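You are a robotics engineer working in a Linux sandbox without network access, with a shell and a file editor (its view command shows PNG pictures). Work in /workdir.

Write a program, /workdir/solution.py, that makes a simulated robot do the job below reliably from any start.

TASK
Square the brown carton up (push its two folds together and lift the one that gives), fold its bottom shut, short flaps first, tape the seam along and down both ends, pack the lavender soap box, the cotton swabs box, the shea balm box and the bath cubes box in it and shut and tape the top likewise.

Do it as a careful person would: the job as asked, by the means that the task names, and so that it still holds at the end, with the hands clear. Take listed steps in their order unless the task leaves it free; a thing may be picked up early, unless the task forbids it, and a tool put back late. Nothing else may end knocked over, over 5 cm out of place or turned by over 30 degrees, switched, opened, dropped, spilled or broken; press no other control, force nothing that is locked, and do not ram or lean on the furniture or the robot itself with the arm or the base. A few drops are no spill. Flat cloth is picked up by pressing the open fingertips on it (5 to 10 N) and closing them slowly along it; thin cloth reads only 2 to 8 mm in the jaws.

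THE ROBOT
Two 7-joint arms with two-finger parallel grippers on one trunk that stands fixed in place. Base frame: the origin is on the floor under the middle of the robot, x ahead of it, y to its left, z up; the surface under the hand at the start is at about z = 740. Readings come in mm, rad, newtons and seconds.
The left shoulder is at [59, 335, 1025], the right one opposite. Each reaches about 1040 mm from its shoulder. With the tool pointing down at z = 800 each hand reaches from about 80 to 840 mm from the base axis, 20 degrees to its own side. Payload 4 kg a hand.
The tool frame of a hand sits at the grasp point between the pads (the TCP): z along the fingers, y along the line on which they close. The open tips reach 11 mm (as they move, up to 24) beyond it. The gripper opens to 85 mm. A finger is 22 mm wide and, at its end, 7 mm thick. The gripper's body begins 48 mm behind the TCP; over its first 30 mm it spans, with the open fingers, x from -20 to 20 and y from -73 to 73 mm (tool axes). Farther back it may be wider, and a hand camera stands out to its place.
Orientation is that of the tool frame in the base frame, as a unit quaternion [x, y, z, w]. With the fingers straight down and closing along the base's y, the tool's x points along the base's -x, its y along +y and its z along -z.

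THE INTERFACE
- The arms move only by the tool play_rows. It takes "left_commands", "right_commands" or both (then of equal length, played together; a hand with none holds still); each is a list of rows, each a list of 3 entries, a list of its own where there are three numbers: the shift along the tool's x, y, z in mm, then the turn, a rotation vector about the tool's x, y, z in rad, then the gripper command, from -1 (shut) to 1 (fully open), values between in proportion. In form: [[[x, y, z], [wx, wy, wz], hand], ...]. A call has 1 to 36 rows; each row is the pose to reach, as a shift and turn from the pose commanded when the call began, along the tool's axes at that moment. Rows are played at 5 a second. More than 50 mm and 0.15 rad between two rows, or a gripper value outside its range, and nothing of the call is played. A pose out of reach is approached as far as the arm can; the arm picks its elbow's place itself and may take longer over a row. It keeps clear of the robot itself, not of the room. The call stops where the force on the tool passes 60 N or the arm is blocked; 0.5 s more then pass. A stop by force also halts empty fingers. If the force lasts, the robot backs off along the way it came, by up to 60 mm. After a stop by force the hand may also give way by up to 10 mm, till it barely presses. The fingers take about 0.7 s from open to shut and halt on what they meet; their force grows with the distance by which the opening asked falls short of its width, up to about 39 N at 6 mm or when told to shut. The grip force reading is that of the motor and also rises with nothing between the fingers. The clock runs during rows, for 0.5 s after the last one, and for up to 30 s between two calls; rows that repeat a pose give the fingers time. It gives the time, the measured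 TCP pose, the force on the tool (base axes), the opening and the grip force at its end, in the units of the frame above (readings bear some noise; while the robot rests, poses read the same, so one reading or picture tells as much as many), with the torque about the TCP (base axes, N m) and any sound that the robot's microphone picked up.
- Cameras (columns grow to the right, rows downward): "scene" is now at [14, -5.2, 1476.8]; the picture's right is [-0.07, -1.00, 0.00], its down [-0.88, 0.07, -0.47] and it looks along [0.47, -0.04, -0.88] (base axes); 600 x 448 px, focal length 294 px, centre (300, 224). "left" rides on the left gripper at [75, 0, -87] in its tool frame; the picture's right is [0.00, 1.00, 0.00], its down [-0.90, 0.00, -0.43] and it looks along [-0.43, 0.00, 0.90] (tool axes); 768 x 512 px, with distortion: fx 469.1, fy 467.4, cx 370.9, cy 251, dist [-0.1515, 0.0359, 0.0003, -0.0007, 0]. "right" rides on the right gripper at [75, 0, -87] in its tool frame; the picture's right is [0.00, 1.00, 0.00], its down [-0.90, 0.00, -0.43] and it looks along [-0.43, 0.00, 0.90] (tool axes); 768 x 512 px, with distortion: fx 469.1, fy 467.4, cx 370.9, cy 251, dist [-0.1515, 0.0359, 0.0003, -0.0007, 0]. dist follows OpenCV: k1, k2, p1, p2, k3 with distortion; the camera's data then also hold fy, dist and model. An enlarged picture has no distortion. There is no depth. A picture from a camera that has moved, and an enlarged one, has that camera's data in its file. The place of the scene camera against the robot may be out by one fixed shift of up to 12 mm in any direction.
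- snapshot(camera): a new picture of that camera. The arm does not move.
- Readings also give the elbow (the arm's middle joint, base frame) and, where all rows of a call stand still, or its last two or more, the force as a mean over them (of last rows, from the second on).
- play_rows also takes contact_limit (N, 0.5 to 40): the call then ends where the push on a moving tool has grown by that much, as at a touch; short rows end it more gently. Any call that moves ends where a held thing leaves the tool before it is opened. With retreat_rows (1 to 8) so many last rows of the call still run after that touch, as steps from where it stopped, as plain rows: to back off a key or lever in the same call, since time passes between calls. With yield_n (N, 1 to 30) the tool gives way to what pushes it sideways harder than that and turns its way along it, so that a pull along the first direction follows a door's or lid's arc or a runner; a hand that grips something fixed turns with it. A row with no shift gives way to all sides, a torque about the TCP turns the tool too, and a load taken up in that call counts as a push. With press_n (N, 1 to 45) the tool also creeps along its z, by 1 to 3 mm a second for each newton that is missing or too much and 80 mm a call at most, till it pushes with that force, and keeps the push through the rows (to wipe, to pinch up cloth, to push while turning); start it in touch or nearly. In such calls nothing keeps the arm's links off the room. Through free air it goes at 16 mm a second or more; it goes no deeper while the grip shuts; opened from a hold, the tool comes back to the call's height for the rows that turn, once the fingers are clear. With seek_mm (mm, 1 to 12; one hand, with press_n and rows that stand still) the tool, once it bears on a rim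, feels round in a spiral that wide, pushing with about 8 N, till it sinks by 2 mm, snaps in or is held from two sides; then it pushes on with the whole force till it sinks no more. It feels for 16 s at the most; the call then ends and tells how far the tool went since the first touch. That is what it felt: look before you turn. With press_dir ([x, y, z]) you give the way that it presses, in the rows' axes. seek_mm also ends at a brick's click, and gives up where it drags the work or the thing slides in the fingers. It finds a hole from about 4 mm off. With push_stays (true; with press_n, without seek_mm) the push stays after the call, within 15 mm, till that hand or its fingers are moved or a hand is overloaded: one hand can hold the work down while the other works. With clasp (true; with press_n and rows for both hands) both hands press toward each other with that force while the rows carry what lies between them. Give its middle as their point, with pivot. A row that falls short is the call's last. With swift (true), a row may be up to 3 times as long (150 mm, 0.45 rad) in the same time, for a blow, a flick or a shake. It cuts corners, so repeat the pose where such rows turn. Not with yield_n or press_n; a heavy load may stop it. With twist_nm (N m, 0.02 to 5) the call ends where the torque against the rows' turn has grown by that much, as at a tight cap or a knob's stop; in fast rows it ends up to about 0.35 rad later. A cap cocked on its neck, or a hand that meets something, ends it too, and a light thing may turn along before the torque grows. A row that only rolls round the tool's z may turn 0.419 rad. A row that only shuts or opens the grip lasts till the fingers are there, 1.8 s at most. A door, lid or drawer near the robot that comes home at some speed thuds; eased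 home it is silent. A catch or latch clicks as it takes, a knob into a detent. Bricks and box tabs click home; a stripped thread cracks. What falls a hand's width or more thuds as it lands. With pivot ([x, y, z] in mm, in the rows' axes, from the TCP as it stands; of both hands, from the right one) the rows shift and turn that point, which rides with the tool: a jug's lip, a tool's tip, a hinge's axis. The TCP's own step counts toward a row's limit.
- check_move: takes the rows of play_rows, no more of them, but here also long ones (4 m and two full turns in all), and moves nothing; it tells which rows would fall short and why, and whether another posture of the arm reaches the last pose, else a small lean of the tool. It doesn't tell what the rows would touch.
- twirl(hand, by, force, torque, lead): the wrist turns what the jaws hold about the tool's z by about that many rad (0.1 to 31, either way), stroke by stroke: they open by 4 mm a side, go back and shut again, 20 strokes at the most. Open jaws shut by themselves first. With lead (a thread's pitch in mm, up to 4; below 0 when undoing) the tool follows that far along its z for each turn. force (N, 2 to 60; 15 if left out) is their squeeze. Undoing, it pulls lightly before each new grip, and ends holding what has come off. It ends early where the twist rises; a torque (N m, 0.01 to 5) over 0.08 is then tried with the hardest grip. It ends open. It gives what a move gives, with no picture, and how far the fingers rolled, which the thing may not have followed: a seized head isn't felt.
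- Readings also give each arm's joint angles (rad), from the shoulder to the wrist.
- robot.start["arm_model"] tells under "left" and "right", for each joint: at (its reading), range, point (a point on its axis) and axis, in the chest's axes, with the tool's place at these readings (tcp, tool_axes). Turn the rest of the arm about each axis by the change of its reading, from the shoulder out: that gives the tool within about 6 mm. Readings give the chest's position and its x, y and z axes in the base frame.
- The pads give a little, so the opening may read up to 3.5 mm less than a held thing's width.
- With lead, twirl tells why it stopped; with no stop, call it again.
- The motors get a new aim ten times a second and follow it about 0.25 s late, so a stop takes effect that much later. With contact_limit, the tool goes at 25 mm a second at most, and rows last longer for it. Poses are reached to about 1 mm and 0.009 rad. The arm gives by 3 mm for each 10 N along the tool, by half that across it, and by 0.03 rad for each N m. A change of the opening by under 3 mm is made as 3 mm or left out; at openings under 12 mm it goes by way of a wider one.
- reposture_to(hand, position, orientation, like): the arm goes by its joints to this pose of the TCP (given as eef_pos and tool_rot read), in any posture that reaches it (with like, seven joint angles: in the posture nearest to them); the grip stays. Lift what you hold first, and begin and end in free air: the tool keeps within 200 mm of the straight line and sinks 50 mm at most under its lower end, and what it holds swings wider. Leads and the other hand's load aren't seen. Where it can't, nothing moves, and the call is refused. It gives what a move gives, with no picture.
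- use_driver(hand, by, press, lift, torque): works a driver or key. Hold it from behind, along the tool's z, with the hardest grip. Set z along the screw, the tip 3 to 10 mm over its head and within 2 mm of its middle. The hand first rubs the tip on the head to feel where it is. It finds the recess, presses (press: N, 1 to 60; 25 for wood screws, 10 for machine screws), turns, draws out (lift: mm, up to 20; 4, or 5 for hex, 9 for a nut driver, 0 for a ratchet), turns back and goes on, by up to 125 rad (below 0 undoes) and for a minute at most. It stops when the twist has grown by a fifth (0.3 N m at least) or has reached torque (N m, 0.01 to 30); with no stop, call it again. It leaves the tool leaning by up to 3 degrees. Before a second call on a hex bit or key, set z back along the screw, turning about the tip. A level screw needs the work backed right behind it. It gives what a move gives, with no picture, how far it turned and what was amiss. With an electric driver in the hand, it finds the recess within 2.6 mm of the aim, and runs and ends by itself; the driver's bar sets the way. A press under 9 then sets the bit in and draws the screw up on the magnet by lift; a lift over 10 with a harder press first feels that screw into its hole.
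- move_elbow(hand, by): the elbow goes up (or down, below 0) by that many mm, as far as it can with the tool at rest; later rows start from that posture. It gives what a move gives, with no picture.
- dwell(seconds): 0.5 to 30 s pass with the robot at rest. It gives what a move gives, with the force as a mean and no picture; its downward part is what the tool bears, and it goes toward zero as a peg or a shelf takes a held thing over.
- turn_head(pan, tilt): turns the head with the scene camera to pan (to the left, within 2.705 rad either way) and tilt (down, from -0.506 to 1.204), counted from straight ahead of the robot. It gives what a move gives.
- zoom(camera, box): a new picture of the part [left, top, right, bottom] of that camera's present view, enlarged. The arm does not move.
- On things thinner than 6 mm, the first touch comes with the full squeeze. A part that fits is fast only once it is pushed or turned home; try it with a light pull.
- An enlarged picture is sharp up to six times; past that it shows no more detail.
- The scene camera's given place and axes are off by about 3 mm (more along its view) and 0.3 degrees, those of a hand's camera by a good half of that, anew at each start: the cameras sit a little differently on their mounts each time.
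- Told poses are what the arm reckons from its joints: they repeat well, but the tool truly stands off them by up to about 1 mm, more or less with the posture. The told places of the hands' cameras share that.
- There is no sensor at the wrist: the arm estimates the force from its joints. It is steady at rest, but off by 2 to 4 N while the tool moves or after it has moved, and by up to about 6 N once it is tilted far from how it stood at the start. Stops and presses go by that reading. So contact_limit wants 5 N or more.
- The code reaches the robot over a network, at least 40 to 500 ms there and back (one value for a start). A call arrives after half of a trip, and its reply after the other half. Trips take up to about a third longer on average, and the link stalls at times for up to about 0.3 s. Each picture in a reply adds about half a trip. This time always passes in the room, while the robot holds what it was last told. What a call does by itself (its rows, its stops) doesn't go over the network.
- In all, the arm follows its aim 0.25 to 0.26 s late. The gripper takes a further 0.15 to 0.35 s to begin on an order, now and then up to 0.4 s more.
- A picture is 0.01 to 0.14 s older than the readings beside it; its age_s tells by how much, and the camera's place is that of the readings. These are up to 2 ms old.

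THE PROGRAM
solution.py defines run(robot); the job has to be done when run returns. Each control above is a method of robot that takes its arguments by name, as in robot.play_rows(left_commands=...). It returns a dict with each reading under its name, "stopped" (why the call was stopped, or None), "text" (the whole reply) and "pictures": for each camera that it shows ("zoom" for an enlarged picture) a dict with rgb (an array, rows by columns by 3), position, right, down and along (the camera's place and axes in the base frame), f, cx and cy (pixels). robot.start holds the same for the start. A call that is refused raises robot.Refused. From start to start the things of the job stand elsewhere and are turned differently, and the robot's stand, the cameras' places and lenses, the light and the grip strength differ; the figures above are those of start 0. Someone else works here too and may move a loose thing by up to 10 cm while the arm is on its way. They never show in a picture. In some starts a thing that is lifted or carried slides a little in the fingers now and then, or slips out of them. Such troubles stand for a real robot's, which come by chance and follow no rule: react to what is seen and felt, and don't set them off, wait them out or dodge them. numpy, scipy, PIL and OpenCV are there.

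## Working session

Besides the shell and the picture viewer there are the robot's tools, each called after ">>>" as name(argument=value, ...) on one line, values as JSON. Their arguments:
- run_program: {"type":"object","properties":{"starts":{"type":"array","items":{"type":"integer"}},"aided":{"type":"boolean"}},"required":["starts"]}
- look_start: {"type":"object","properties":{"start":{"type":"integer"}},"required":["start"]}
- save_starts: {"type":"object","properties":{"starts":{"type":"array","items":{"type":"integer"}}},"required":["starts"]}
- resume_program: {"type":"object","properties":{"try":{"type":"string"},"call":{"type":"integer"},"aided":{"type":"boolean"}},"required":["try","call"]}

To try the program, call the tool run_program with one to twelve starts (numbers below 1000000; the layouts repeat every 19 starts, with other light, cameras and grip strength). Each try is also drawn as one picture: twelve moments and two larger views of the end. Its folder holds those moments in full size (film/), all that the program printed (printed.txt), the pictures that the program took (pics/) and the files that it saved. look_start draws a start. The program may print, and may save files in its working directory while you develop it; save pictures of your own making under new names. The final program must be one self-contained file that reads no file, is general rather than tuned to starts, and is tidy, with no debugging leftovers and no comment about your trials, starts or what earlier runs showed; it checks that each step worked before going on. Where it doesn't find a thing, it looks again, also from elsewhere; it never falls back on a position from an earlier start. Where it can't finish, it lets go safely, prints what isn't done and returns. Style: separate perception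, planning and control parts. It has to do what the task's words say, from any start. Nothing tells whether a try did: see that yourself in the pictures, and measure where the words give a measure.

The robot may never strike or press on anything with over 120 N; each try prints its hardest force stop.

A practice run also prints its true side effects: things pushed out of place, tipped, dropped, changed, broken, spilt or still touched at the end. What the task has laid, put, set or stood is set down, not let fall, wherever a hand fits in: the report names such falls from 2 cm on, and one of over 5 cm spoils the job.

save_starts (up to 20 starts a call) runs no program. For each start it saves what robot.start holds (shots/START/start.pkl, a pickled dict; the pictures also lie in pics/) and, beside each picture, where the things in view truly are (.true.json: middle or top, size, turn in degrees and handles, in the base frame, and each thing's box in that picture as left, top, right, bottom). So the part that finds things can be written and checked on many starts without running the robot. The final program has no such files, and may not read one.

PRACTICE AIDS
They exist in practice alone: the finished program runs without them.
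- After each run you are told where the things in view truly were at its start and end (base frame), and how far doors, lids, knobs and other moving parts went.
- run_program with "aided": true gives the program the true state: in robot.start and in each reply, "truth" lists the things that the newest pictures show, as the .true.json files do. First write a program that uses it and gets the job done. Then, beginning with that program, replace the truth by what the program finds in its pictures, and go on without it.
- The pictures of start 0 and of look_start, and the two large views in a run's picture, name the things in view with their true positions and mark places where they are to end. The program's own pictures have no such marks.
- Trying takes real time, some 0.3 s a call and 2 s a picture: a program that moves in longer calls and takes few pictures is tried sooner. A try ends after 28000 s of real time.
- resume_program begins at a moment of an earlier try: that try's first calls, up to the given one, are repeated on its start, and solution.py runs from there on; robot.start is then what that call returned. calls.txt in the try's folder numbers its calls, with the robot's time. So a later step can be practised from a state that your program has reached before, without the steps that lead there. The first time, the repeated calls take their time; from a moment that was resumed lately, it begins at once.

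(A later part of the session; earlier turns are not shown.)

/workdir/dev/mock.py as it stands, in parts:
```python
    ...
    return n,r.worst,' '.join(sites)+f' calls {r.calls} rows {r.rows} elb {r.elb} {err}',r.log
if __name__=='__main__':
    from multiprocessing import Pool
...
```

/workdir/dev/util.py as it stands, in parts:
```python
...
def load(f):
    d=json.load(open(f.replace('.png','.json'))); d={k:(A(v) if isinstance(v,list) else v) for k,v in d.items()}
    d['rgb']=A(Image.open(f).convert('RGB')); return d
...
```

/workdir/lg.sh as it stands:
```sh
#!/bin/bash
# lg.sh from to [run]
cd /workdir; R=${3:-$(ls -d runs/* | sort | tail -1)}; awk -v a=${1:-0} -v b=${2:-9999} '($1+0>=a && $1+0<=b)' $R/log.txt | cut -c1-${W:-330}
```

>>> run_program(starts=[0,7,12], aided=true)

```text
start 0: the program ran to its end; ended at 754 s after 353 calls; force stops 0; side effects: none; picture: runs/055_start0/film.png
truly, at the start (base frame, mm): brown carton middle [529.0, -145.0, 742.0], turned -95.0 degrees; lavender soap box middle [592.0, 80.0, 761.0], turned 34.0 degrees; brown carton inside top [484.0, -141.0, 818.0], turned -95.0 degrees; cotton swabs box middle [592.0, 238.0, 764.0], turned 34.0 degrees; shea balm box middle [666.0, 131.0, 764.0], turned 34.0 degrees; bath cubes box middle [518.0, 187.0, 762.0], turned 34.0 degrees; grey goods tray middle [592.0, 159.0, 746.0], turned 34.0 degrees; brown carton left wall middle [532.0, -110.0, 748.0], turned to 2.0 degrees (shut 90.0, open 0.0); brown carton back wall middle [515.0, -294.0, 751.0], turned to 178.0 degrees (shut 90.0, open 0.0); brown carton front bottom flap middle [440.0, -136.0, 742.0], turned to 0.0 degrees (shut 90.0, open 0.0); brown carton left bottom flap middle [448.0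, -102.0, 748.0], turned to 0.0 degrees (shut 90.0, open 0.0); brown carton back bottom flap middle [426.0, -286.0, 751.0], turned to 0.0 degrees (shut 90.0, open 0.0); brown carton front top flap middle [617.0, -153.0, 742.0], turned to 0.0 degrees (shut 90.0, open 0.0); brown carton left top flap middle [617.0, -118.0, 748.0], turned to 0.0 degrees (shut 90.0, open 0.0); brown carton back top flap middle [603.0, -303.0, 751.0], turned to 0.0 degrees (shut 90.0, open 0.0); carton leaflet middle [877.0, -251.0, 873.0], turned -92.0 degrees
truly, at the end (base frame, mm): brown carton middle [529.0, -169.0, 792.0], turned -140.0 degrees; red tape gun middle [546.0, -557.0, 769.0], turned -3.0 degrees; grey goods tray middle [592.0, 159.0, 746.0], turned 34.0 degrees; brown carton back top flap middle [455.0, -81.0, 843.0], turned to 90.0 degrees (shut 90.0, open 0.0); brown carton left top flap middle [536.0, -63.0, 839.0], turned to 89.7 degrees (shut 90.0, open 0.0); brown carton back wall middle [430.0, -52.0, 792.0], turned to 90.1 degrees (shut 90.0, open 0.0); brown carton left wall middle [565.0, -38.0, 792.0], turned to 89.9 degrees (shut 90.0, open 0.0); brown carton front top flap middle [504.0, -140.0, 843.0], turned to 90.0 degrees (shut 90.0, open 0.0); brown carton right top flap middle [423.0, -158.0, 839.0], turned to 89.7 degrees (shut 90.0, open 0.0); brown carton right wall middle [394.0, -183.0, 792.0], turned to 89.9 degrees (shut 90.0, open 0.0)
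truly, parts that move: brown carton left wall turns from 90 (shut) to 0 (open) degrees: 2 at the start, 2 to 135 on the way, 89.9 at the end; brown carton back wall turns from 90 (shut) to 0 (open) degrees: 178 at the start, 45 to 178 on the way, 90.1 at the end; brown carton front bottom flap turns from 90 (shut) to 0 (open) degrees: 0 at the start, 0 to 90.3 on the way, 90 at the end; brown carton left bottom flap turns from 90 (shut) to 0 (open) degrees: 0 at the start, 0 to 93 on the way, 89.7 at the end; brown carton back bottom flap turns from 90 (shut) to 0 (open) degrees: 0 at the start, -0.3 to 90.3 on the way, 90 at the end; brown carton front top flap turns from 90 (shut) to 0 (open) degrees: 0 at the start, -0.6 to 90 on the way, 90 at the end; brown carton left top flap turns from 90 (shut) to 0 (open) degrees: 0 at the start, 0 to 89.8 on the way, 89.7 at the end; brown carton back top flap turns from 90 (shut) to 0 (open) degrees: 0 at the start, -0.2 to 90 on the way, 90 at the end
carton look:993<square_up:1077 tube 87 off [6. 5.] 0.3
held [-49.1 -16.5   2.6] 33.3
TROUBLE call 201 the left hand has lost its hold ['pack:1400', 'move:845', '_check_loads:730']
s17=351 s18=353 1765s real

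start 7: the program ran to its end; ended at 740 s after 348 calls; force stops 0; side effects: none; picture: runs/055_start7/film.png
truly, at the start (base frame, mm): brown carton middle [369.0, -83.0, 742.0], turned -67.0 degrees; lavender soap box middle [487.0, 176.0, 761.0], turned 64.0 degrees; brown carton inside top [328.0, -101.0, 818.0], turned -67.0 degrees; cotton swabs box middle [410.0, 315.0, 764.0], turned 64.0 degrees; shea balm box middle [526.0, 257.0, 764.0], turned 64.0 degrees; bath cubes box middle [370.0, 234.0, 762.0], turned 64.0 degrees; carton leaflet middle [684.0, -152.0, 873.0], turned -84.0 degrees; brown carton back top flap middle [509.0, -186.0, 751.0], turned to 0.0 degrees (shut 90.0, open 0.0); brown carton back wall middle [428.0, -221.0, 751.0], turned to 178.0 degrees (shut 90.0, open 0.0); grey goods tray middle [448.0, 246.0, 746.0], turned 64.0 degrees; brown carton front top flap middle [450.0, -48.0, 742.0], turned to 0.0 degrees (shut 90.0, open 0.0); brown carton left top flap middle [433.0, -17.0, 748.0], turned to 0.0 degrees (shut 90.0, open 0.0); brown carton back bottom flap middle [346.0, -256.0, 751.0], turned to 0.0 degrees (shut 90.0, open 0.0); brown carton left wall middle [355.0, -51.0, 748.0], turned to 2.0 degrees (shut 90.0, open 0.0); brown carton front bottom flap middle [287.0, -118.0, 742.0], turned to 0.0 degrees (shut 90.0, open 0.0); brown carton left bottom flap middle [277.0, -85.0, 748.0], turned to 0.0 degrees (shut 90.0, open 0.0)
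truly, at the end (base frame, mm): brown carton middle [410.0, -183.0, 792.0], turned -115.0 degrees; red tape gun middle [410.0, -500.0, 769.0], turned -16.0 degrees; grey goods tray middle [448.0, 246.0, 746.0], turned 64.0 degrees; brown carton left wall middle [387.0, -49.0, 792.0], turned to 89.9 degrees (shut 90.0, open 0.0); brown carton left top flap middle [371.0, -83.0, 839.0], turned to 90.0 degrees (shut 90.0, open 0.0); brown carton right top flap middle [309.0, -217.0, 839.0], turned to 90.0 degrees (shut 90.0, open 0.0); brown carton right wall middle [293.0, -251.0, 792.0], turned to 89.9 degrees (shut 90.0, open 0.0); brown carton front top flap middle [375.0, -166.0, 843.0], turned to 90.3 degrees (shut 90.0, open 0.0); brown carton back top flap middle [305.0, -134.0, 843.0], turned to 90.3 degrees (shut 90.0, open 0.0); brown carton back wall middle [271.0, -118.0, 792.0], turned to 90.1 degrees (shut 90.0, open 0.0)
truly, parts that move: brown carton back top flap turns from 90 (shut) to 0 (open) degrees: 0 at the start, 0 to 90.3 on the way, 90.3 at the end; brown carton back wall turns from 90 (shut) to 0 (open) degrees: 178 at the start, 45 to 178 on the way, 90.1 at the end; brown carton front top flap turns from 90 (shut) to 0 (open) degrees: 0 at the start, -0.5 to 90.3 on the way, 90.3 at the end; brown carton left top flap turns from 90 (shut) to 0 (open) degrees: 0 at the start, 0 to 90.5 on the way, 90 at the end; brown carton back bottom flap turns from 90 (shut) to 0 (open) degrees: 0 at the start, 0 to 90.3 on the way, 90 at the end; brown carton left wall turns from 90 (shut) to 0 (open) degrees: 2 at the start, 2 to 135 on the way, 89.9 at the end; brown carton front bottom flap turns from 90 (shut) to 0 (open) degrees: 0 at the start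, 0 to 90.3 on the way, 90 at the end; brown carton left bottom flap turns from 90 (shut) to 0 (open) degrees: 0 at the start, 0 to 92.6 on the way, 89.7 at the end
carton look:993<square_up:1077 tube 88 off [7. 3.] -0.1
gun off [27. -7.  0.] -7.0 0
held [-48.3 -16.5  11.9] 31.6
held [-47.6 -16.5   5. ] 18.8
held [-51.2 -16.5   1.7] 33.1
held [-56.8 -16.5   0.8] 35.0
s17=346 s18=348 1714s real

start 12: the program ran to its end; ended at 22 s after 6 calls; force stops 0; side effects: none; picture: runs/055_start12/film.png
truly, at the start (base frame, mm): brown carton middle [436.0, -191.0, 742.0], turned -91.0 degrees; lavender soap box middle [497.0, 135.0, 761.0], turned 134.0 degrees; brown carton inside top [391.0, -190.0, 818.0], turned -91.0 degrees; cotton swabs box middle [341.0, 109.0, 764.0], turned 134.0 degrees; shea balm box middle [435.0, 199.0, 764.0], turned 134.0 degrees; bath cubes box middle [403.0, 45.0, 762.0], turned 134.0 degrees; carton leaflet middle [693.0, -295.0, 873.0], turned -81.0 degrees; brown carton back top flap middle [521.0, -343.0, 751.0], turned to 0.0 degrees (shut 90.0, open 0.0); brown carton back wall middle [432.0, -341.0, 751.0], turned to 178.0 degrees (shut 90.0, open 0.0); brown carton front top flap middle [525.0, -193.0, 742.0], turned to 0.0 degrees (shut 90.0, open 0.0); grey goods tray middle [419.0, 122.0, 746.0], turned 134.0 degrees; brown carton back bottom flap middle [343.0, -339.0, 751.0], turned to 0.0 degrees (shut 90.0, open 0.0); brown carton left top flap middle [521.0, -158.0, 748.0], turned to 0.0 degrees (shut 90.0, open 0.0); red tape gun middle [381.0, -550.0, 769.0], turned -3.0 degrees; brown carton left wall middle [437.0, -156.0, 748.0], turned to 2.0 degrees (shut 90.0, open 0.0); brown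 carton front bottom flap middle [347.0, -189.0, 742.0], turned to 0.0 degrees (shut 90.0, open 0.0)
truly, at the end (base frame, mm): brown carton middle [436.0, -191.0, 742.0], turned -91.0 degrees; lavender soap box middle [497.0, 135.0, 761.0], turned 134.0 degrees; brown carton inside top [391.0, -190.0, 818.0], turned -91.0 degrees; cotton swabs box middle [341.0, 109.0, 764.0], turned 134.0 degrees; shea balm box middle [435.0, 199.0, 764.0], turned 134.0 degrees; bath cubes box middle [403.0, 45.0, 762.0], turned 134.0 degrees; red tape gun middle [381.0, -550.0, 769.0], turned -3.0 degrees; grey goods tray middle [419.0, 122.0, 746.0], turned 134.0 degrees; brown carton right wall middle [431.0, -377.0, 744.0], turned to 2.0 degrees (shut 90.0, open 0.0); brown carton right top flap middle [516.0, -378.0, 744.0], turned to -0.0 degrees (shut 90.0, open 0.0); brown carton right bottom flap middle [347.0, -374.0, 744.0], turned to -0.0 degrees (shut 90.0, open 0.0); brown carton back wall middle [432.0, -341.0, 751.0], turned to 178.0 degrees (shut 90.0, open 0.0); brown carton back top flap middle [521.0, -343.0, 751.0], turned to 0.0 degrees (shut 90.0, open 0.0); brown carton back bottom flap middle [343.0, -339.0, 751.0], turned to 0.0 degrees (shut 90.0, open 0.0); carton leaflet middle [693.0, -295.0, 873.0], turned -81.0 degrees; brown carton front top flap middle [525.0, -193.0, 742.0], turned to 0.0 degrees (shut 90.0, open 0.0)
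truly, parts that move: brown carton back top flap turns from 90 (shut) to 0 (open) degrees: 0 at the start, 0 to 0 on the way, 0 at the end; brown carton back wall turns from 90 (shut) to 0 (open) degrees: 178 at the start, 178 to 178 on the way, 178 at the end; brown carton front top flap turns from 90 (shut) to 0 (open) degrees: 0 at the start, 0 to 0 on the way, 0 at the end; brown carton back bottom flap turns from 90 (shut) to 0 (open) degrees: 0 at the start, 0 to 0 on the way, 0 at the end; brown carton left top flap turns from 90 (shut) to 0 (open) degrees: 0 at the start, 0 to 0 on the way, 0 at the end; brown carton left wall turns from 90 (shut) to 0 (open) degrees: 2 at the start, 2 to 2 on the way, 2 at the end; brown carton front bottom flap turns from 90 (shut) to 0 (open) degrees: 0 at the start, 0 to 0 on the way, 0 at the end; brown carton right wall turns from 90 (shut) to 0 (open) degrees: 2 at the start, 2 to 2 on the way, 2 at the end
FAILED TypeError unsupported operand type(s) for -: 'NoneType' and 'float' ['run:1667', 'do:960', 'survey:1006', 'survey:1545', 'true_carton:1506']
32s real
```

View /workdir/runs/055_start7/film.png

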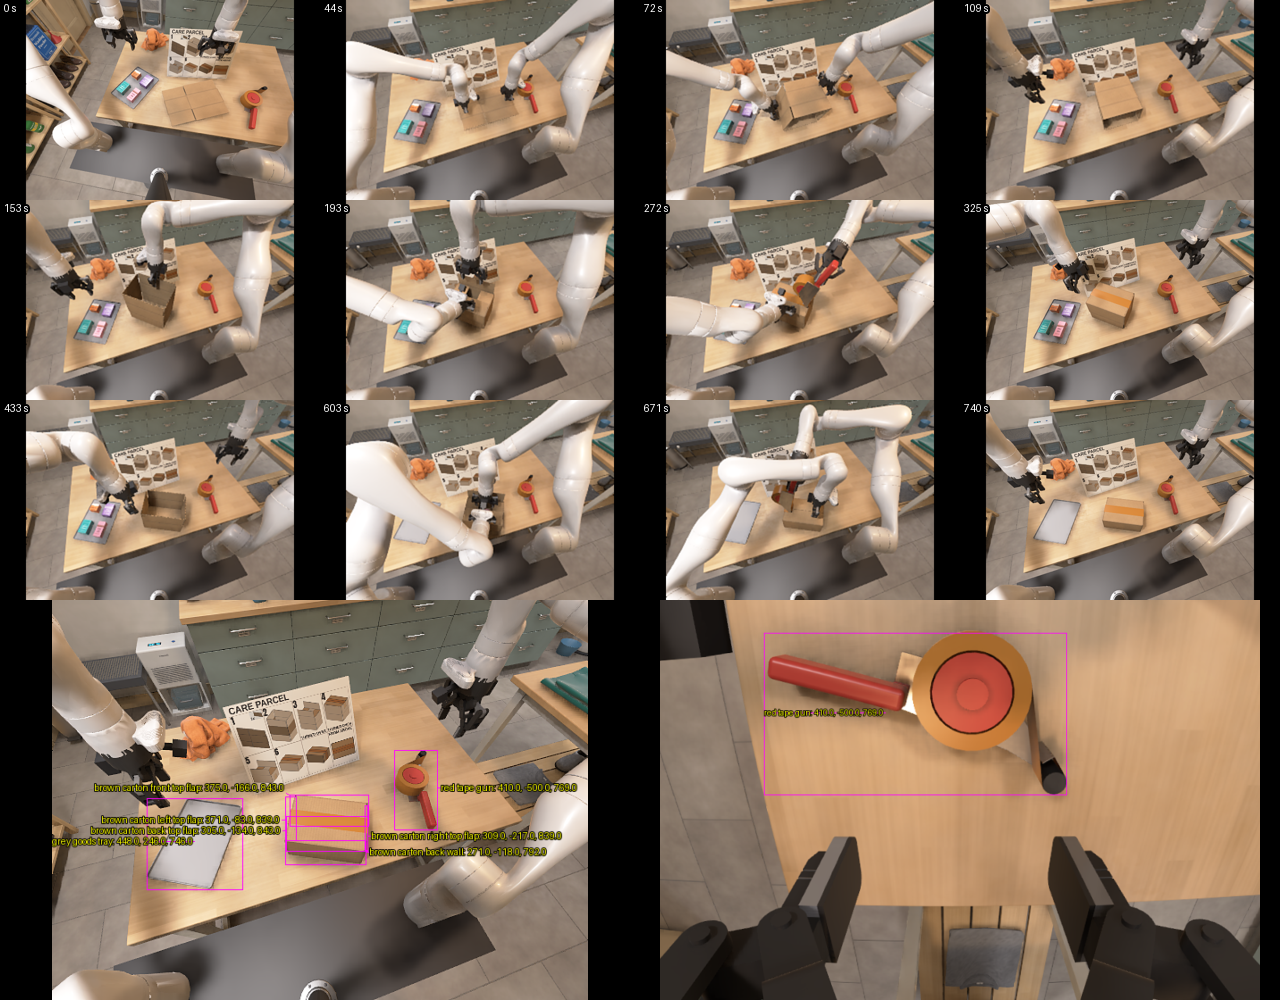

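```bash
cd /workdir; python3 - <<'E'
import pickle,glob
s=pickle.load(open(sorted(glob.glob('runs/055_start12/shot_*.pkl'))[0],'rb')); print(s['tag'],list(s['truth']))
E
grep -n "##" runs/055_start7/log.txt | grep -v "heard: rip" | cut -c1-40,150-400 | head -20; grep -n "##" runs/055_start0/log.txt | grep -v "heard: rip" | sed 's/|.*##/##/' | cut -c1-200 | head -20; du -sh runs/055_start7; df -h /workdir | tail -1
```

```text
('survey',) ['brown carton', 'lavender soap box', 'brown carton inside', 'cotton swabs box', 'shea balm box', 'bath cubes box', 'red tape gun', 'grey goods tray', 'brown carton back wall', 'brown carton back top flap', 'brown carton back bottom flap', 'carton leaflet', 'brown carton front top flap', 'brown carton front bottom flap']
28:28 71s play lift_fold:1053<square_up:3,1 q -0.8,0.4,-1.1,2.2,0.6,0.6,-2.0 ## stopped in row 19 (left hand): the held thing left the tool; the commanded pose is now the measured one
35:35 91s play fold_past_square:1062<squt hand): the held thing left the tool; the commanded pose is now the measured one
37:37 97s play fold_past_square:1064<squt hand): the held thing left the tool; the commanded pose is now the measured one
114:114 258s play finish_strip:1313<tape the held thing left the tool; the commanded pose is now the measured one
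126:126 288s play finish_strip:1325<tape-0.5 ## heard: snap
129:129 293s play finish_strip:1328<tape: the held thing left the tool; the commanded pose is now the measured one
215:215 462s play set_down:1376<pack:140hand): the force on the tool changed by as much as was asked; the commanded pose now lies on the row's line, as far along as the tool got
233:233 498s play set_down:1376<pack:140 hand): the force on the tool changed by as much as was asked; the commanded pose now lies on the row's line, as far along as the tool got
250:250 531s play set_down:1376<pack:140t hand): the force on the tool changed by as much as was asked; the commanded pose now lies on the row's line, as far along as the tool got
267:267 562s play set_down:1376<pack:140ft hand): the force on the tool changed by as much as was asked; the commanded pose now lies on the row's line, as far along as the tool got
310:310 652s play start_strip:1298<tape:ething, up to 5 N
311:311 655s play start_strip:1299<tape:ant on something, up to 5 N
312:312 658s play start_strip:1300<tape: the left forearm leant on something, up to 6 N
317:317 670s play start_strip:1305<tape:,15,1 op 21.9/39 T -0.40,0.46,0.05 q -0.4,1.0,-1.3,1.4,-0.0,1.6,-1.1 ## the left forearm leant on something, up to 16 N
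318:318 671s play finish_strip:1313<tapesomething, up to 16 N
331:331 704s play finish_strip:1328<tape): the held thing left the tool; the commanded pose is now the measured one
26:26 64s play lift_fold:1053<square_up:1074 ## stopped in row 7 (left hand): the held thing left the tool; the commanded pose is now the measured one
31:31 81s play fold_past_square:1062<square_up:1075 ## stopped in row 10 (right hand): the held thing left the tool; the commanded pose is now the measured one
33:33 87s play fold_past_square:1064<square_up:1075 ## stopped in row 8 (right hand): the held thing left the tool; the commanded pose is now the measured one
109:109 256s play finish_strip:1313<tape:1348 ## stopped in row 4 (left hand): the held thing left the tool; the commanded pose is now the measured one
121:121 287s play finish_strip:1325<tape:1348 ## heard: snap
124:124 292s play finish_strip:1328<tape:1348 ## stopped in row 4 (left hand): the held thing left the tool; the commanded pose is now the measured one
201:201 433s play pack:1400<do:960 ## stopped in row 4 (left hand): the held thing left the tool; the commanded pose is now the measured one
218:218 466s play set_down:1376<pack:1403 ## stopped in row 6 (left hand): the force on the tool changed by as much as was asked; the commanded pose now lies on the row's line, as far along as the too
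236:236 504s play set_down:1376<pack:1403 ## stopped in row 5 (left hand): the force on the tool changed by as much as was asked; the commanded pose now lies on the row's line, as far along as the too
253:253 539s play set_down:1376<pack:1403 ## stopped in row 33 (left hand): the force on the tool changed by as much as was asked; the commanded pose now lies on the row's line, as far along as the to
270:270 573s play set_down:1376<pack:1403 ## stopped in row 33 (left hand): the force on the tool changed by as much as was asked; the commanded pose now lies on the row's line, as far along as the to
321:321 684s play start_strip:1305<tape:1347 ## heard: snap, rip, rip, rip
322:322 685s play finish_strip:1313<tape:1348 ## stopped in row 4 (left hand): the held thing left the tool; the commanded pose is now the measured one
334:334 716s play finish_strip:1325<tape:1348 ## heard: snap
223M	runs/055_start7
/dev/vda        252G  2.5G   79G   4% /
```

```bash
cd /workdir; cat > dev/sh.py <<'E'
"""sh.py run filter out cols scale : montage of saved shots"""
import pickle,glob,sys,cv2,numpy as np
def shots(run): 
    for f in sorted(glob.glob(f'/workdir/runs/{run}/shot_*.pkl')): 
        s=pickle.load(open(f,'rb')); s['f']=f; yield s
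def montage(ims,out,cols,W=400):
    H=int(W*0.7); rows=(len(ims)+cols-1)//cols; M=np.zeros((rows*H,cols*W,3),np.uint8)
    for i,(im,t) in enumerate(ims):
        k=min(W/im.shape[1],H/im.shape[0]); im=cv2.resize(np.ascontiguousarray(im),None,fx=k,fy=k,interpolation=cv2.INTER_AREA)[:H,:W]
        cv2.putText(im,t,(3,13),0,0.42,(0,0,0),3); cv2.putText(im,t,(3,13),0,0.42,(255,255,0),1)
        M[i//cols*H:i//cols*H+im.shape[0],i%cols*W:i%cols*W+im.shape[1]]=im
    cv2.imwrite(out,M[...,::-1])
if __name__=='__main__':
    run,flt,out,cols,W=sys.argv[1:6]
    ims=[(s['picture']['rgb'][...,:3],f"{s['f'].split('/')[-2][4:]} {s['n']} {s['tag'][0]} {s['where'].split('<')[-1].split(':')[0]}") for s in shots(run) if eval(flt,dict(s=s,tag=s['tag'][0],cam=s['camera'],n=s['n'],w=s['where']))]
    print(len(ims)); montage(ims,out,int(cols),int(W))
E
python3 dev/sh.py '055_start[07]' "tag=='tape' and cam=='left' or 'check_tape' in w and tag=='carton'" v/a.png 4 400; ./lgs.sh 312 323 055_start0 | cut -c1-220; cat lgs.sh
```

```text
8
#!/bin/bash
W=400 ./lg.sh "$@" | sed 's/ q [-0-9.,]*//g; s/<[a-z_]*:[0-9]*//; s/; the commanded pose.*//; s/ play / /; s/stopped in row/stop/; s/the held thing left the tool/left/' | cut -c1-${C:-170}awk: fatal: cannot open file `055_start0/log.txt' for reading: No such file or directory
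```

View /workdir/v/a.png

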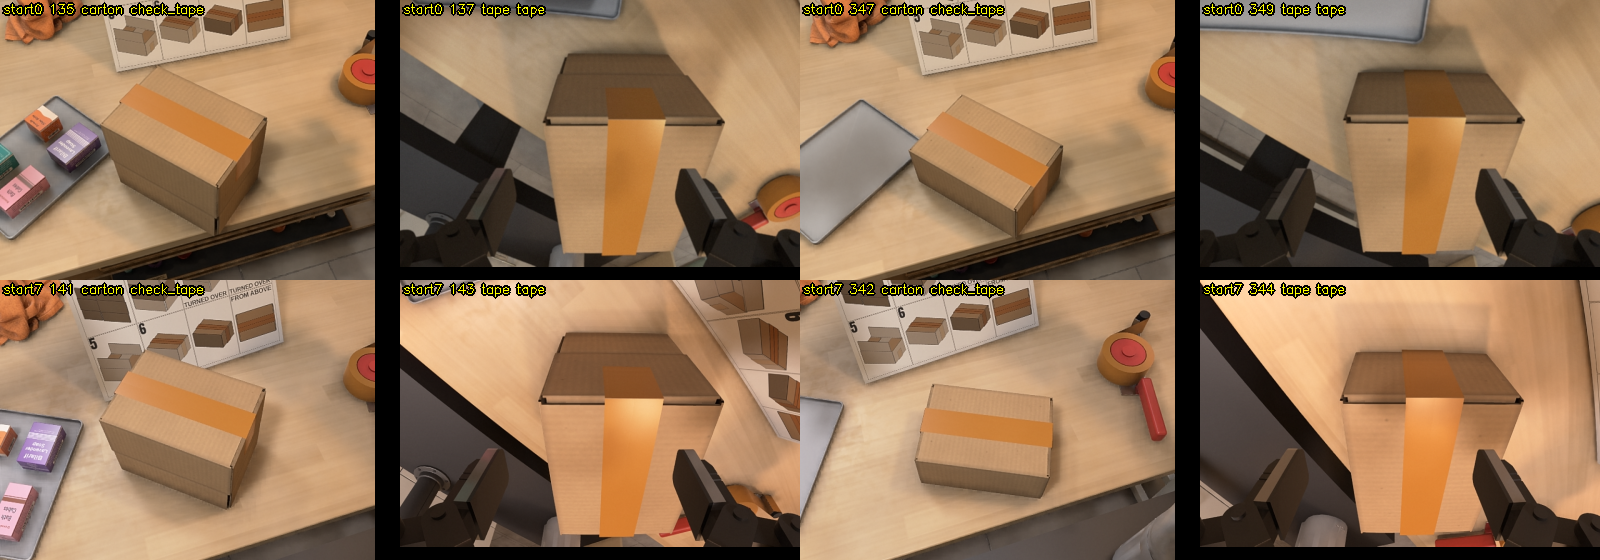

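```bash
cd /workdir; C=200 ./lgs.sh 314 323 runs/055_start0; echo; W=330 ./lg.sh 304 320 runs/055_start7 | cut -c1-290; cat lg.sh; ls -S runs/055_start7 | head -3; du -sh runs/055_start7/*/ 
```

```text
314 667s start_strip:1299 |l 439,-146,860 e 0.8,-0.5,7.6 F -0,-0,10 op 73.1/4
315 671s start_strip:1300 |r 587,-25,980 e -0.7,0.1,0.9 F -0,-1,-6 op 22.0/38 T -0.07,0.31,-0.01
316 0s snap check_hold:1231 BBF=90 FBF=90 RBF=89 BTF=90 FTF=89 LTF=89 RTF=89 BW=90 RW=89 F[529.0, -169.0, 792.0] y-140.0 t90
317 672s start_strip:1302 |r 587,-24,979 e -0.7,1.0,0.3 F 0,-1,-5 op 22.0/39 T -0.13,0.35,0.10
318 675s press_roller:1278 |r 574,-36,980 e 1.1,1.7,1.9 F 5,3,-5 op 22.0/39 T 0.40,-0.09,0.21 ## heard: rip
319 676s press_roller:1278 |r 572,-38,980 e 1.4,1.3,1.3 F 6,2,-5 op 22.0/39 T 0.40,-0.15,0.30
320 678s press_roller:1278 |r 571,-38,980 e 2.1,1.8,1.7 F 6,3,-5 op 22.4/39 T 0.44,-0.24,0.24
321 684s start_strip:1305 |r 528,-75,1046 e -0.5,0.4,2.5 F 2,0,2 op 22.0/39 T 0.09,0.20,0.32 ## heard: snap, rip, rip, rip
322 685s finish_strip:1313 |l 439,-145,872 e 0.0,0.0,0.0 F -0,-1,-2 ## stop 4 (left hand): left
323 687s finish_strip:1313 |l 438,-146,878 e -0.6,-0.7,0.1 F -1,-1,-2 |r 529,-75,1046 e 0.3,0.3,2.6 F 1,-0,2 op 22.0/38 T -0.01,0.37,0.28

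304 0s snap check_hold:1231<take_gun:1227 FBF=90 RBF=89 BTF=44 FTF=43 LTF=86 RTF=86 LW=89 RW=89 F[410.0, -183.0, 792.0] y-115.0 t90
305 0s zoom look:993<tape:1346 FBF=90 RBF=89 BTF=44 FTF=43 LTF=86 RTF=86 LW=89 RW=89 F[410.0, -183.0, 792.0] y-115.0 t90
306 645s play start_strip:1292<tape:1347 |l 218,-152,932 e -0.0,-0.2,-0.1 F -0,0,0 q 0.8,1.0,-1.3,1.3,1.0,1.6,0.0
307 650s play start_strip:1293<tape:1347 |r 368,-102,1120 e -0.1,0.8,0.2 F 1,3,-5 op 21.9/38 T -0.03,0.41,0.21 q -0.4,1.1,-1.3,1.2,-0.2,1.8,-1.2
308 0s zoom confirm:997<start_strip:1296 BBF=90 RBF=89 BTF=44 FTF=43 LTF=86 RTF=86 BW=90 LW=89 RW=89 F[410.0, -183.0, 792.0] y-115.0 t90
309 0s snap check_hold:1231<start_strip:1297 BBF=90 RBF=89 BTF=44 FTF=43 LTF=86 RTF=86 BW=90 LW=89 RW=89 F[410.0, -183.0, 792.0] y-115.0 t90
310 652s play start_strip:1298<tape:1347 |l 318,-198,912 e 0.1,0.7,-0.0 F -0,-1,0 q 0.8,1.1,-1.2,1.0,1.1,1.7,0.3 ## the left forearm leant on something, up to 5 N
311 655s play start_strip:1299<tape:1347 |l 318,-200,862 e 0.3,-1.2,9.1 F -0,1,13 op 73.7/5 q 0.8,1.2,-1.2,1.1,1.1,1.6,0.3 ## the left forearm leant on something, up to 5 N
312 658s play start_strip:1300<tape:1347 |r 402,-28,980 e -0.1,0.0,-0.3 F 1,3,-6 op 21.9/38 T 0.04,0.44,0.23 q -0.2,1.3,-1.2,1.1,-0.1,1.7,-1.1 ## the left forearm leant on something, up to 6 N
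313 0s snap check_hold:1231<start_strip:1301 BBF=90 FBF=90 RBF=89 BTF=90 FTF=89 LTF=89 RTF=89 BW=90 RW=89 F[410.0, -183.0, 792.0] y-115.0 t90
314 660s play start_strip:1302<tape:1347 |r 399,-28,984 e -0.2,-0.5,-0.4 F 1,3,-5 op 21.9/38 T -0.09,0.48,0.20 q -0.2,1.1,-1.2,1.2,0.0,1.6,-1.1
315 662s play press_roller:1278<start_strip:1304 |r 392,-43,984 e 0.7,1.5,0.1 F 2,6,-5 op 21.9/39 T 0.68,0.22,0.10 q -0.2,1.1,-1.2,1.3,0.0,1.5,-1.1
316 669s play start_strip:1305<tape:1347 |r 369,-92,1052 e 0.0,0.0,0.0 F 0,3,-2 op 21.9/39 T -0.16,0.35,0.28 q -0.4,1.0,-1.3,1.4,-0.0,1.6,-1.1 ## the left forearm leant on something, up to 19 N / heard: rip, rip / stopped in row 28 (left hand): the held thing left the tool; the commanded p
317 670s play start_strip:1305<tape:1347 |l 316,-201,861 e -1.5,-2.7,8.4 F 0,1,9 q 0.8,1.2,-1.2,1.1,1.1,1.6,0.3 |r 368,-92,1052 e 2.1,5.0,2.6 F 5,15,1 op 21.9/39 T -0.40,0.46,0.05 q -0.4,1.0,-1.3,1.4,-0.0,1.6,-1.1 ## the left forearm leant on something, up to 16 N
318 671s play finish_strip:1313<tape:1348 |l 317,-199,877 e -0.6,-0.6,-0.6 F -0,-1,0 q 0.8,1.2,-1.2,1.0,1.1,1.6,0.3 ## the left forearm leant on something, up to 16 N
319 672s play finish_strip:1314<tape:1348 |l 291,-187,906 e 0.9,-0.7,-1.3 F -1,-1,0 q 0.8,1.1,-1.3,1.1,1.0,1.7,0.2
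320 676s play finish_strip:1315<tape:1348 |l 284,-124,898 e 0.7,-0.8,-1.3 F -1,-2,-0 q 0.9,0.7,-0.9,2.1,1.6,1.2,-2.3
#!/bin/bash
# lg.sh from to [run]
cd /workdir; R=${3:-$(ls -d runs/* | sort | tail -1)}; awk -v a=${1:-0} -v b=${2:-9999} '($1+0>=a && $1+0<=b)' $R/log.txt | cut -c1-${W:-330}
s2.pkl
s16.pkl
s5.pkl
3.1M	runs/055_start7/film/
33M	runs/055_start7/pics/
```

```bash
cd /workdir; for r in 0 7; do grep -E "heard|press_roller" runs/055_start$r/log.txt | sed 's/ q [-0-9.,]*//g; s/<[a-z_]*:[0-9]*//; s/ play / /' | cut -c1-150; echo; done; python3 - <<'E'
import pickle,cv2,numpy as np
a=pickle.load(open('/workdir/runs/055_start0/shot_349.pkl','rb'))['picture']['rgb'][100:300,250:650]
b=pickle.load(open('/workdir/runs/055_start7/shot_344.pkl','rb'))['picture']['rgb'][100:300,250:650]
im=np.hstack([a,b]).astype(float); im=np.clip((im/255)**0.7*255,0,255).astype(np.uint8)
cv2.imwrite('/workdir/v/a.png',cv2.resize(im,None,fx=1.7,fy=1.7,interpolation=cv2.INTER_CUBIC)[...,::-1])
s=pickle.load(open('/workdir/runs/055_start0/s2.pkl','rb'))
for k,v in s.items(): print(k,len(pickle.dumps(v)))
E
```

```text
107 247s press_roller:1278 |r 561,-43,1056 e 1.6,0.6,0.9 F 4,1,-7 op 22.0/39 T 0.58,-0.12,-0.06
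108 254s start_strip:1305 |r 514,-82,1123 e -0.4,-0.6,2.9 F 2,0,2 op 22.0/39 T 0.27,0.21,0.09 ## heard: rip, rip, rip
114 271s finish_strip:1317 |r 363,-211,1120 e 0.7,0.9,2.2 F 3,0,4 op 22.0/39 T 0.31,0.07,0.09 ## heard: rip, rip, rip, rip, rip
117 278s press_roller:1278 |r 274,-286,1051 e -1.0,0.1,-1.6 F -3,-4,-4 op 22.0/38 T -0.65,0.91,0.11 ## heard: rip
118 280s press_roller:1278 |r 275,-285,1051 e -1.7,-0.2,-1.6 F -4,-5,-4 op 22.0/39 T -0.77,0.96,0.10
119 284s finish_strip:1321 |r 276,-285,1001 e -1.2,-0.5,-2.3 F -2,-3,-6 op 22.4/39 T -0.44,0.99,0.10 ## heard: rip
121 287s finish_strip:1325 |r 300,-264,1026 e -1.0,-0.3,-2.1 F -4,-5,-7 op 22.4/38 T -0.47,0.91,-0.13 ## heard: snap
318 675s press_roller:1278 |r 574,-36,980 e 1.1,1.7,1.9 F 5,3,-5 op 22.0/39 T 0.40,-0.09,0.21 ## heard: rip
319 676s press_roller:1278 |r 572,-38,980 e 1.4,1.3,1.3 F 6,2,-5 op 22.0/39 T 0.40,-0.15,0.30
320 678s press_roller:1278 |r 571,-38,980 e 2.1,1.8,1.7 F 6,3,-5 op 22.4/39 T 0.44,-0.24,0.24
321 684s start_strip:1305 |r 528,-75,1046 e -0.5,0.4,2.5 F 2,0,2 op 22.0/39 T 0.09,0.20,0.32 ## heard: snap, rip, rip, rip
327 700s finish_strip:1317 |r 376,-204,1043 e 0.1,0.3,1.8 F 4,0,2 op 22.0/39 T 0.34,0.26,0.39 ## heard: rip, rip, rip, rip, rip
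330 707s press_roller:1278 |r 288,-278,978 e -1.6,-0.5,-0.5 F -2,-4,-6 op 22.0/38 T -0.39,0.82,-0.01 ## heard: rip
331 709s press_roller:1278 |r 290,-276,977 e -2.5,-0.8,-1.2 F -5,-4,-6 op 22.4/38 T -0.62,1.08,-0.04
332 713s finish_strip:1321 |r 291,-276,926 e -1.9,-0.5,-1.8 F -3,-3,-6 op 22.4/39 T -0.54,1.07,-0.01 ## heard: rip, snap, rip, rip
334 716s finish_strip:1325 |r 314,-255,951 e -2.3,-0.6,-1.5 F -4,-4,-7 op 22.4/39 T -0.64,1.04,-0.16 ## heard: snap

111 249s press_roller:1278 |r 484,-5,1055 e 1.3,1.3,0.5 F 4,6,-6 op 21.9/39 T 0.52,-0.03,0.15
112 250s press_roller:1278 |r 482,-7,1055 e 1.6,1.0,1.0 F 4,8,-6 op 21.9/39 T 0.51,-0.21,0.23
113 257s start_strip:1305 |r 445,-51,1123 e -0.3,0.0,3.2 F 1,4,5 op 21.9/39 T 0.16,0.14,0.15 ## heard: rip, rip, rip
119 272s finish_strip:1317 |r 318,-205,1120 e 0.6,1.6,2.6 F 2,4,4 op 21.9/39 T 0.43,0.16,0.26 ## heard: rip, rip, rip, rip, rip
122 279s press_roller:1278 |r 244,-295,1051 e -1.2,-0.1,-1.7 F -3,-0,-6 op 21.9/39 T -0.56,0.90,0.15 ## heard: rip
123 281s press_roller:1278 |r 245,-293,1051 e -2.3,-1.3,-1.9 F -4,-3,-5 op 21.9/39 T -0.84,1.13,0.31
124 284s finish_strip:1321 |r 246,-293,1000 e -1.5,-0.9,-2.6 F -3,-2,-7 op 22.4/38 T -0.66,1.12,0.24 ## heard: rip
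126 288s finish_strip:1325 |r 266,-268,1026 e -1.8,-0.8,-1.7 F -4,-3,-7 op 22.4/39 T -0.89,0.98,0.19 ## heard: snap
315 662s press_roller:1278 |r 392,-43,984 e 0.7,1.5,0.1 F 2,6,-5 op 21.9/39 T 0.68,0.22,0.10
316 669s start_strip:1305 |r 369,-92,1052 e 0.0,0.0,0.0 F 0,3,-2 op 21.9/39 T -0.16,0.35,0.28 ## the left forearm leant on something, up to 19 N / hea
322 685s finish_strip:1317 |r 282,-278,1048 e 0.5,1.3,1.5 F 2,6,6 op 21.9/39 T 0.35,0.26,0.37 ## heard: rip, rip, rip, rip, rip
325 692s press_roller:1278 |r 232,-385,979 e -1.0,-1.1,-2.7 F -3,-4,-4 op 22.4/39 T -1.09,0.76,0.16 ## heard: rip
326 696s finish_strip:1321 |r 232,-385,929 e -0.5,-0.8,-2.6 F -2,-2,-8 op 22.4/39 T -0.75,1.06,0.09 ## heard: rip, snap, rip
328 699s finish_strip:1325 |r 245,-356,956 e -1.4,-1.3,-1.6 F -3,-4,-3 op 22.4/39 T -0.73,0.47,-0.20 ## heard: rip, snap

start 3173388
calls 5
step 5
told 519
held 5
job 474
sight 3047794
```

View /workdir/v/a.png

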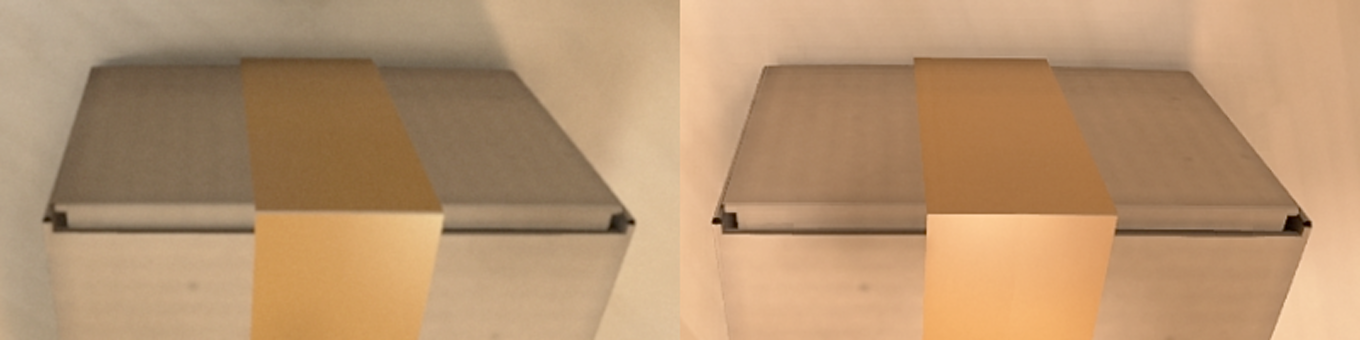

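```bash
cd /workdir; grep -E "heard|press_roller" runs/054_start3/log.txt | sed 's/ q [-0-9.,]*//g; s/<[a-z_]*:[0-9]*//; s/ play / /' | cut -c1-150;  grep -E "^316 " runs/055_start7/log.txt | sed 's/.*##//'; grep -E "^(33[0-6]) " runs/055_start0/log.txt | sed 's/ q [-0-9.,]*//g; s/<[a-z_]*:[0-9]*//; s/ play / /' | cut -c1-150; python3 dev/sh.py '055_start0' "tag=='tape' and cam=='scene'" v/a.png 2 600; python3 - <<'E'
import pickle,cv2,numpy as np
a=pickle.load(open('/workdir/runs/055_start0/shot_347.pkl','rb'))['picture']['rgb'][200:400,280:480]
b=pickle.load(open('/workdir/runs/055_start0/shot_135.pkl','rb'))['picture']['rgb'][170:370,280:480]
c=pickle.load(open('/workdir/runs/054_start3/shot_286.pkl','rb'))['picture']['rgb'][170:370,280:480]
im=np.hstack([a,b,c]).astype(float); im=np.clip((im/255)**0.7*255,0,255).astype(np.uint8)
cv2.imwrite('/workdir/v/a.png',cv2.resize(im,None,fx=2.4,fy=2.4,interpolation=cv2.INTER_CUBIC)[...,::-1])
E
```

```text
256 623s press_roller:1083 |r 556,-67,979 e 1.6,1.0,1.1 F -1,4,-2 op 22.0/41 T 0.05,-0.57,-0.25
257 625s press_roller:1083 |r 554,-68,980 e 1.9,1.7,1.9 F 1,4,-2 op 22.0/41 T 0.02,-0.99,-0.40 ## heard: rip
258 630s lay_strip:1107 |r 535,-85,1046 e 0.6,0.2,1.0 F -3,1,-2 op 22.0/41 T -0.41,-0.05,-0.45 ## heard: snap, rip, rip
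259 632s lay_strip:1109 |r 510,-105,1046 e 0.5,0.4,2.0 F -2,1,5 op 22.0/41 T -0.34,-0.21,-0.38 ## heard: rip
265 650s lay_strip:1114 |r 357,-234,1042 e 0.8,1.2,1.0 F -1,0,7 op 22.0/41 T -0.07,-0.60,-0.28 ## heard: rip, rip, rip, rip, rip
268 657s press_roller:1083 |r 268,-308,976 e -1.3,0.2,-1.7 F -7,-2,-2 op 22.0/41 T -0.85,0.42,-0.61
269 659s press_roller:1083 |r 270,-306,976 e -2.0,-0.1,-1.6 F -8,-3,-2 op 22.0/41 T -1.09,0.53,-0.71 ## heard: rip
270 660s press_roller:1083 |r 270,-306,976 e -2.3,-0.4,-1.7 F -9,-3,-2 op 22.0/40 T -1.06,0.44,-0.83
271 662s press_roller:1083 |r 271,-305,976 e -2.9,-0.5,-2.0 F -9,-6,-1 op 22.4/41 T -1.26,0.56,-0.67
272 666s lay_strip:1118 |r 272,-304,925 e -2.3,-0.0,-2.7 F -8,-3,-4 op 22.4/41 T -1.21,0.72,-0.55 ## heard: rip, snap, rip, rip
274 670s lay_strip:1121 |r 295,-285,951 e -2.7,-0.3,-1.8 F -9,-5,-2 op 22.4/41 T -0.92,0.61,-0.78 ## heard: snap
 the left forearm leant on something, up to 19 N / heard: rip, rip / stopped in row 28 (left hand): the held thing left the tool; the commanded pose is now the measured one
330 707s press_roller:1278 |r 288,-278,978 e -1.6,-0.5,-0.5 F -2,-4,-6 op 22.0/38 T -0.39,0.82,-0.01 ## heard: rip
331 709s press_roller:1278 |r 290,-276,977 e -2.5,-0.8,-1.2 F -5,-4,-6 op 22.4/38 T -0.62,1.08,-0.04
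332 713s finish_strip:1321 |r 291,-276,926 e -1.9,-0.5,-1.8 F -3,-3,-6 op 22.4/39 T -0.54,1.07,-0.01 ## heard: rip, snap, rip, rip
333 715s finish_strip:1325 |r 306,-263,944 e -1.7,-0.8,-1.7 F -4,-5,-5 op 22.4/39 T -0.64,0.96,-0.18
334 716s finish_strip:1325 |r 314,-255,951 e -2.3,-0.6,-1.5 F -4,-4,-7 op 22.4/39 T -0.64,1.04,-0.16 ## heard: snap
335 718s finish_strip:1326 |r 292,-275,962 e -0.4,0.5,-1.0 F 2,-0,-6 op 22.4/39 T -0.01,0.61,0.28
336 720s finish_strip:1327 |r 292,-275,1058 e -0.3,-0.0,-1.2 F 1,-1,-6 op 22.4/39 T -0.09,0.40,0.09
2
```

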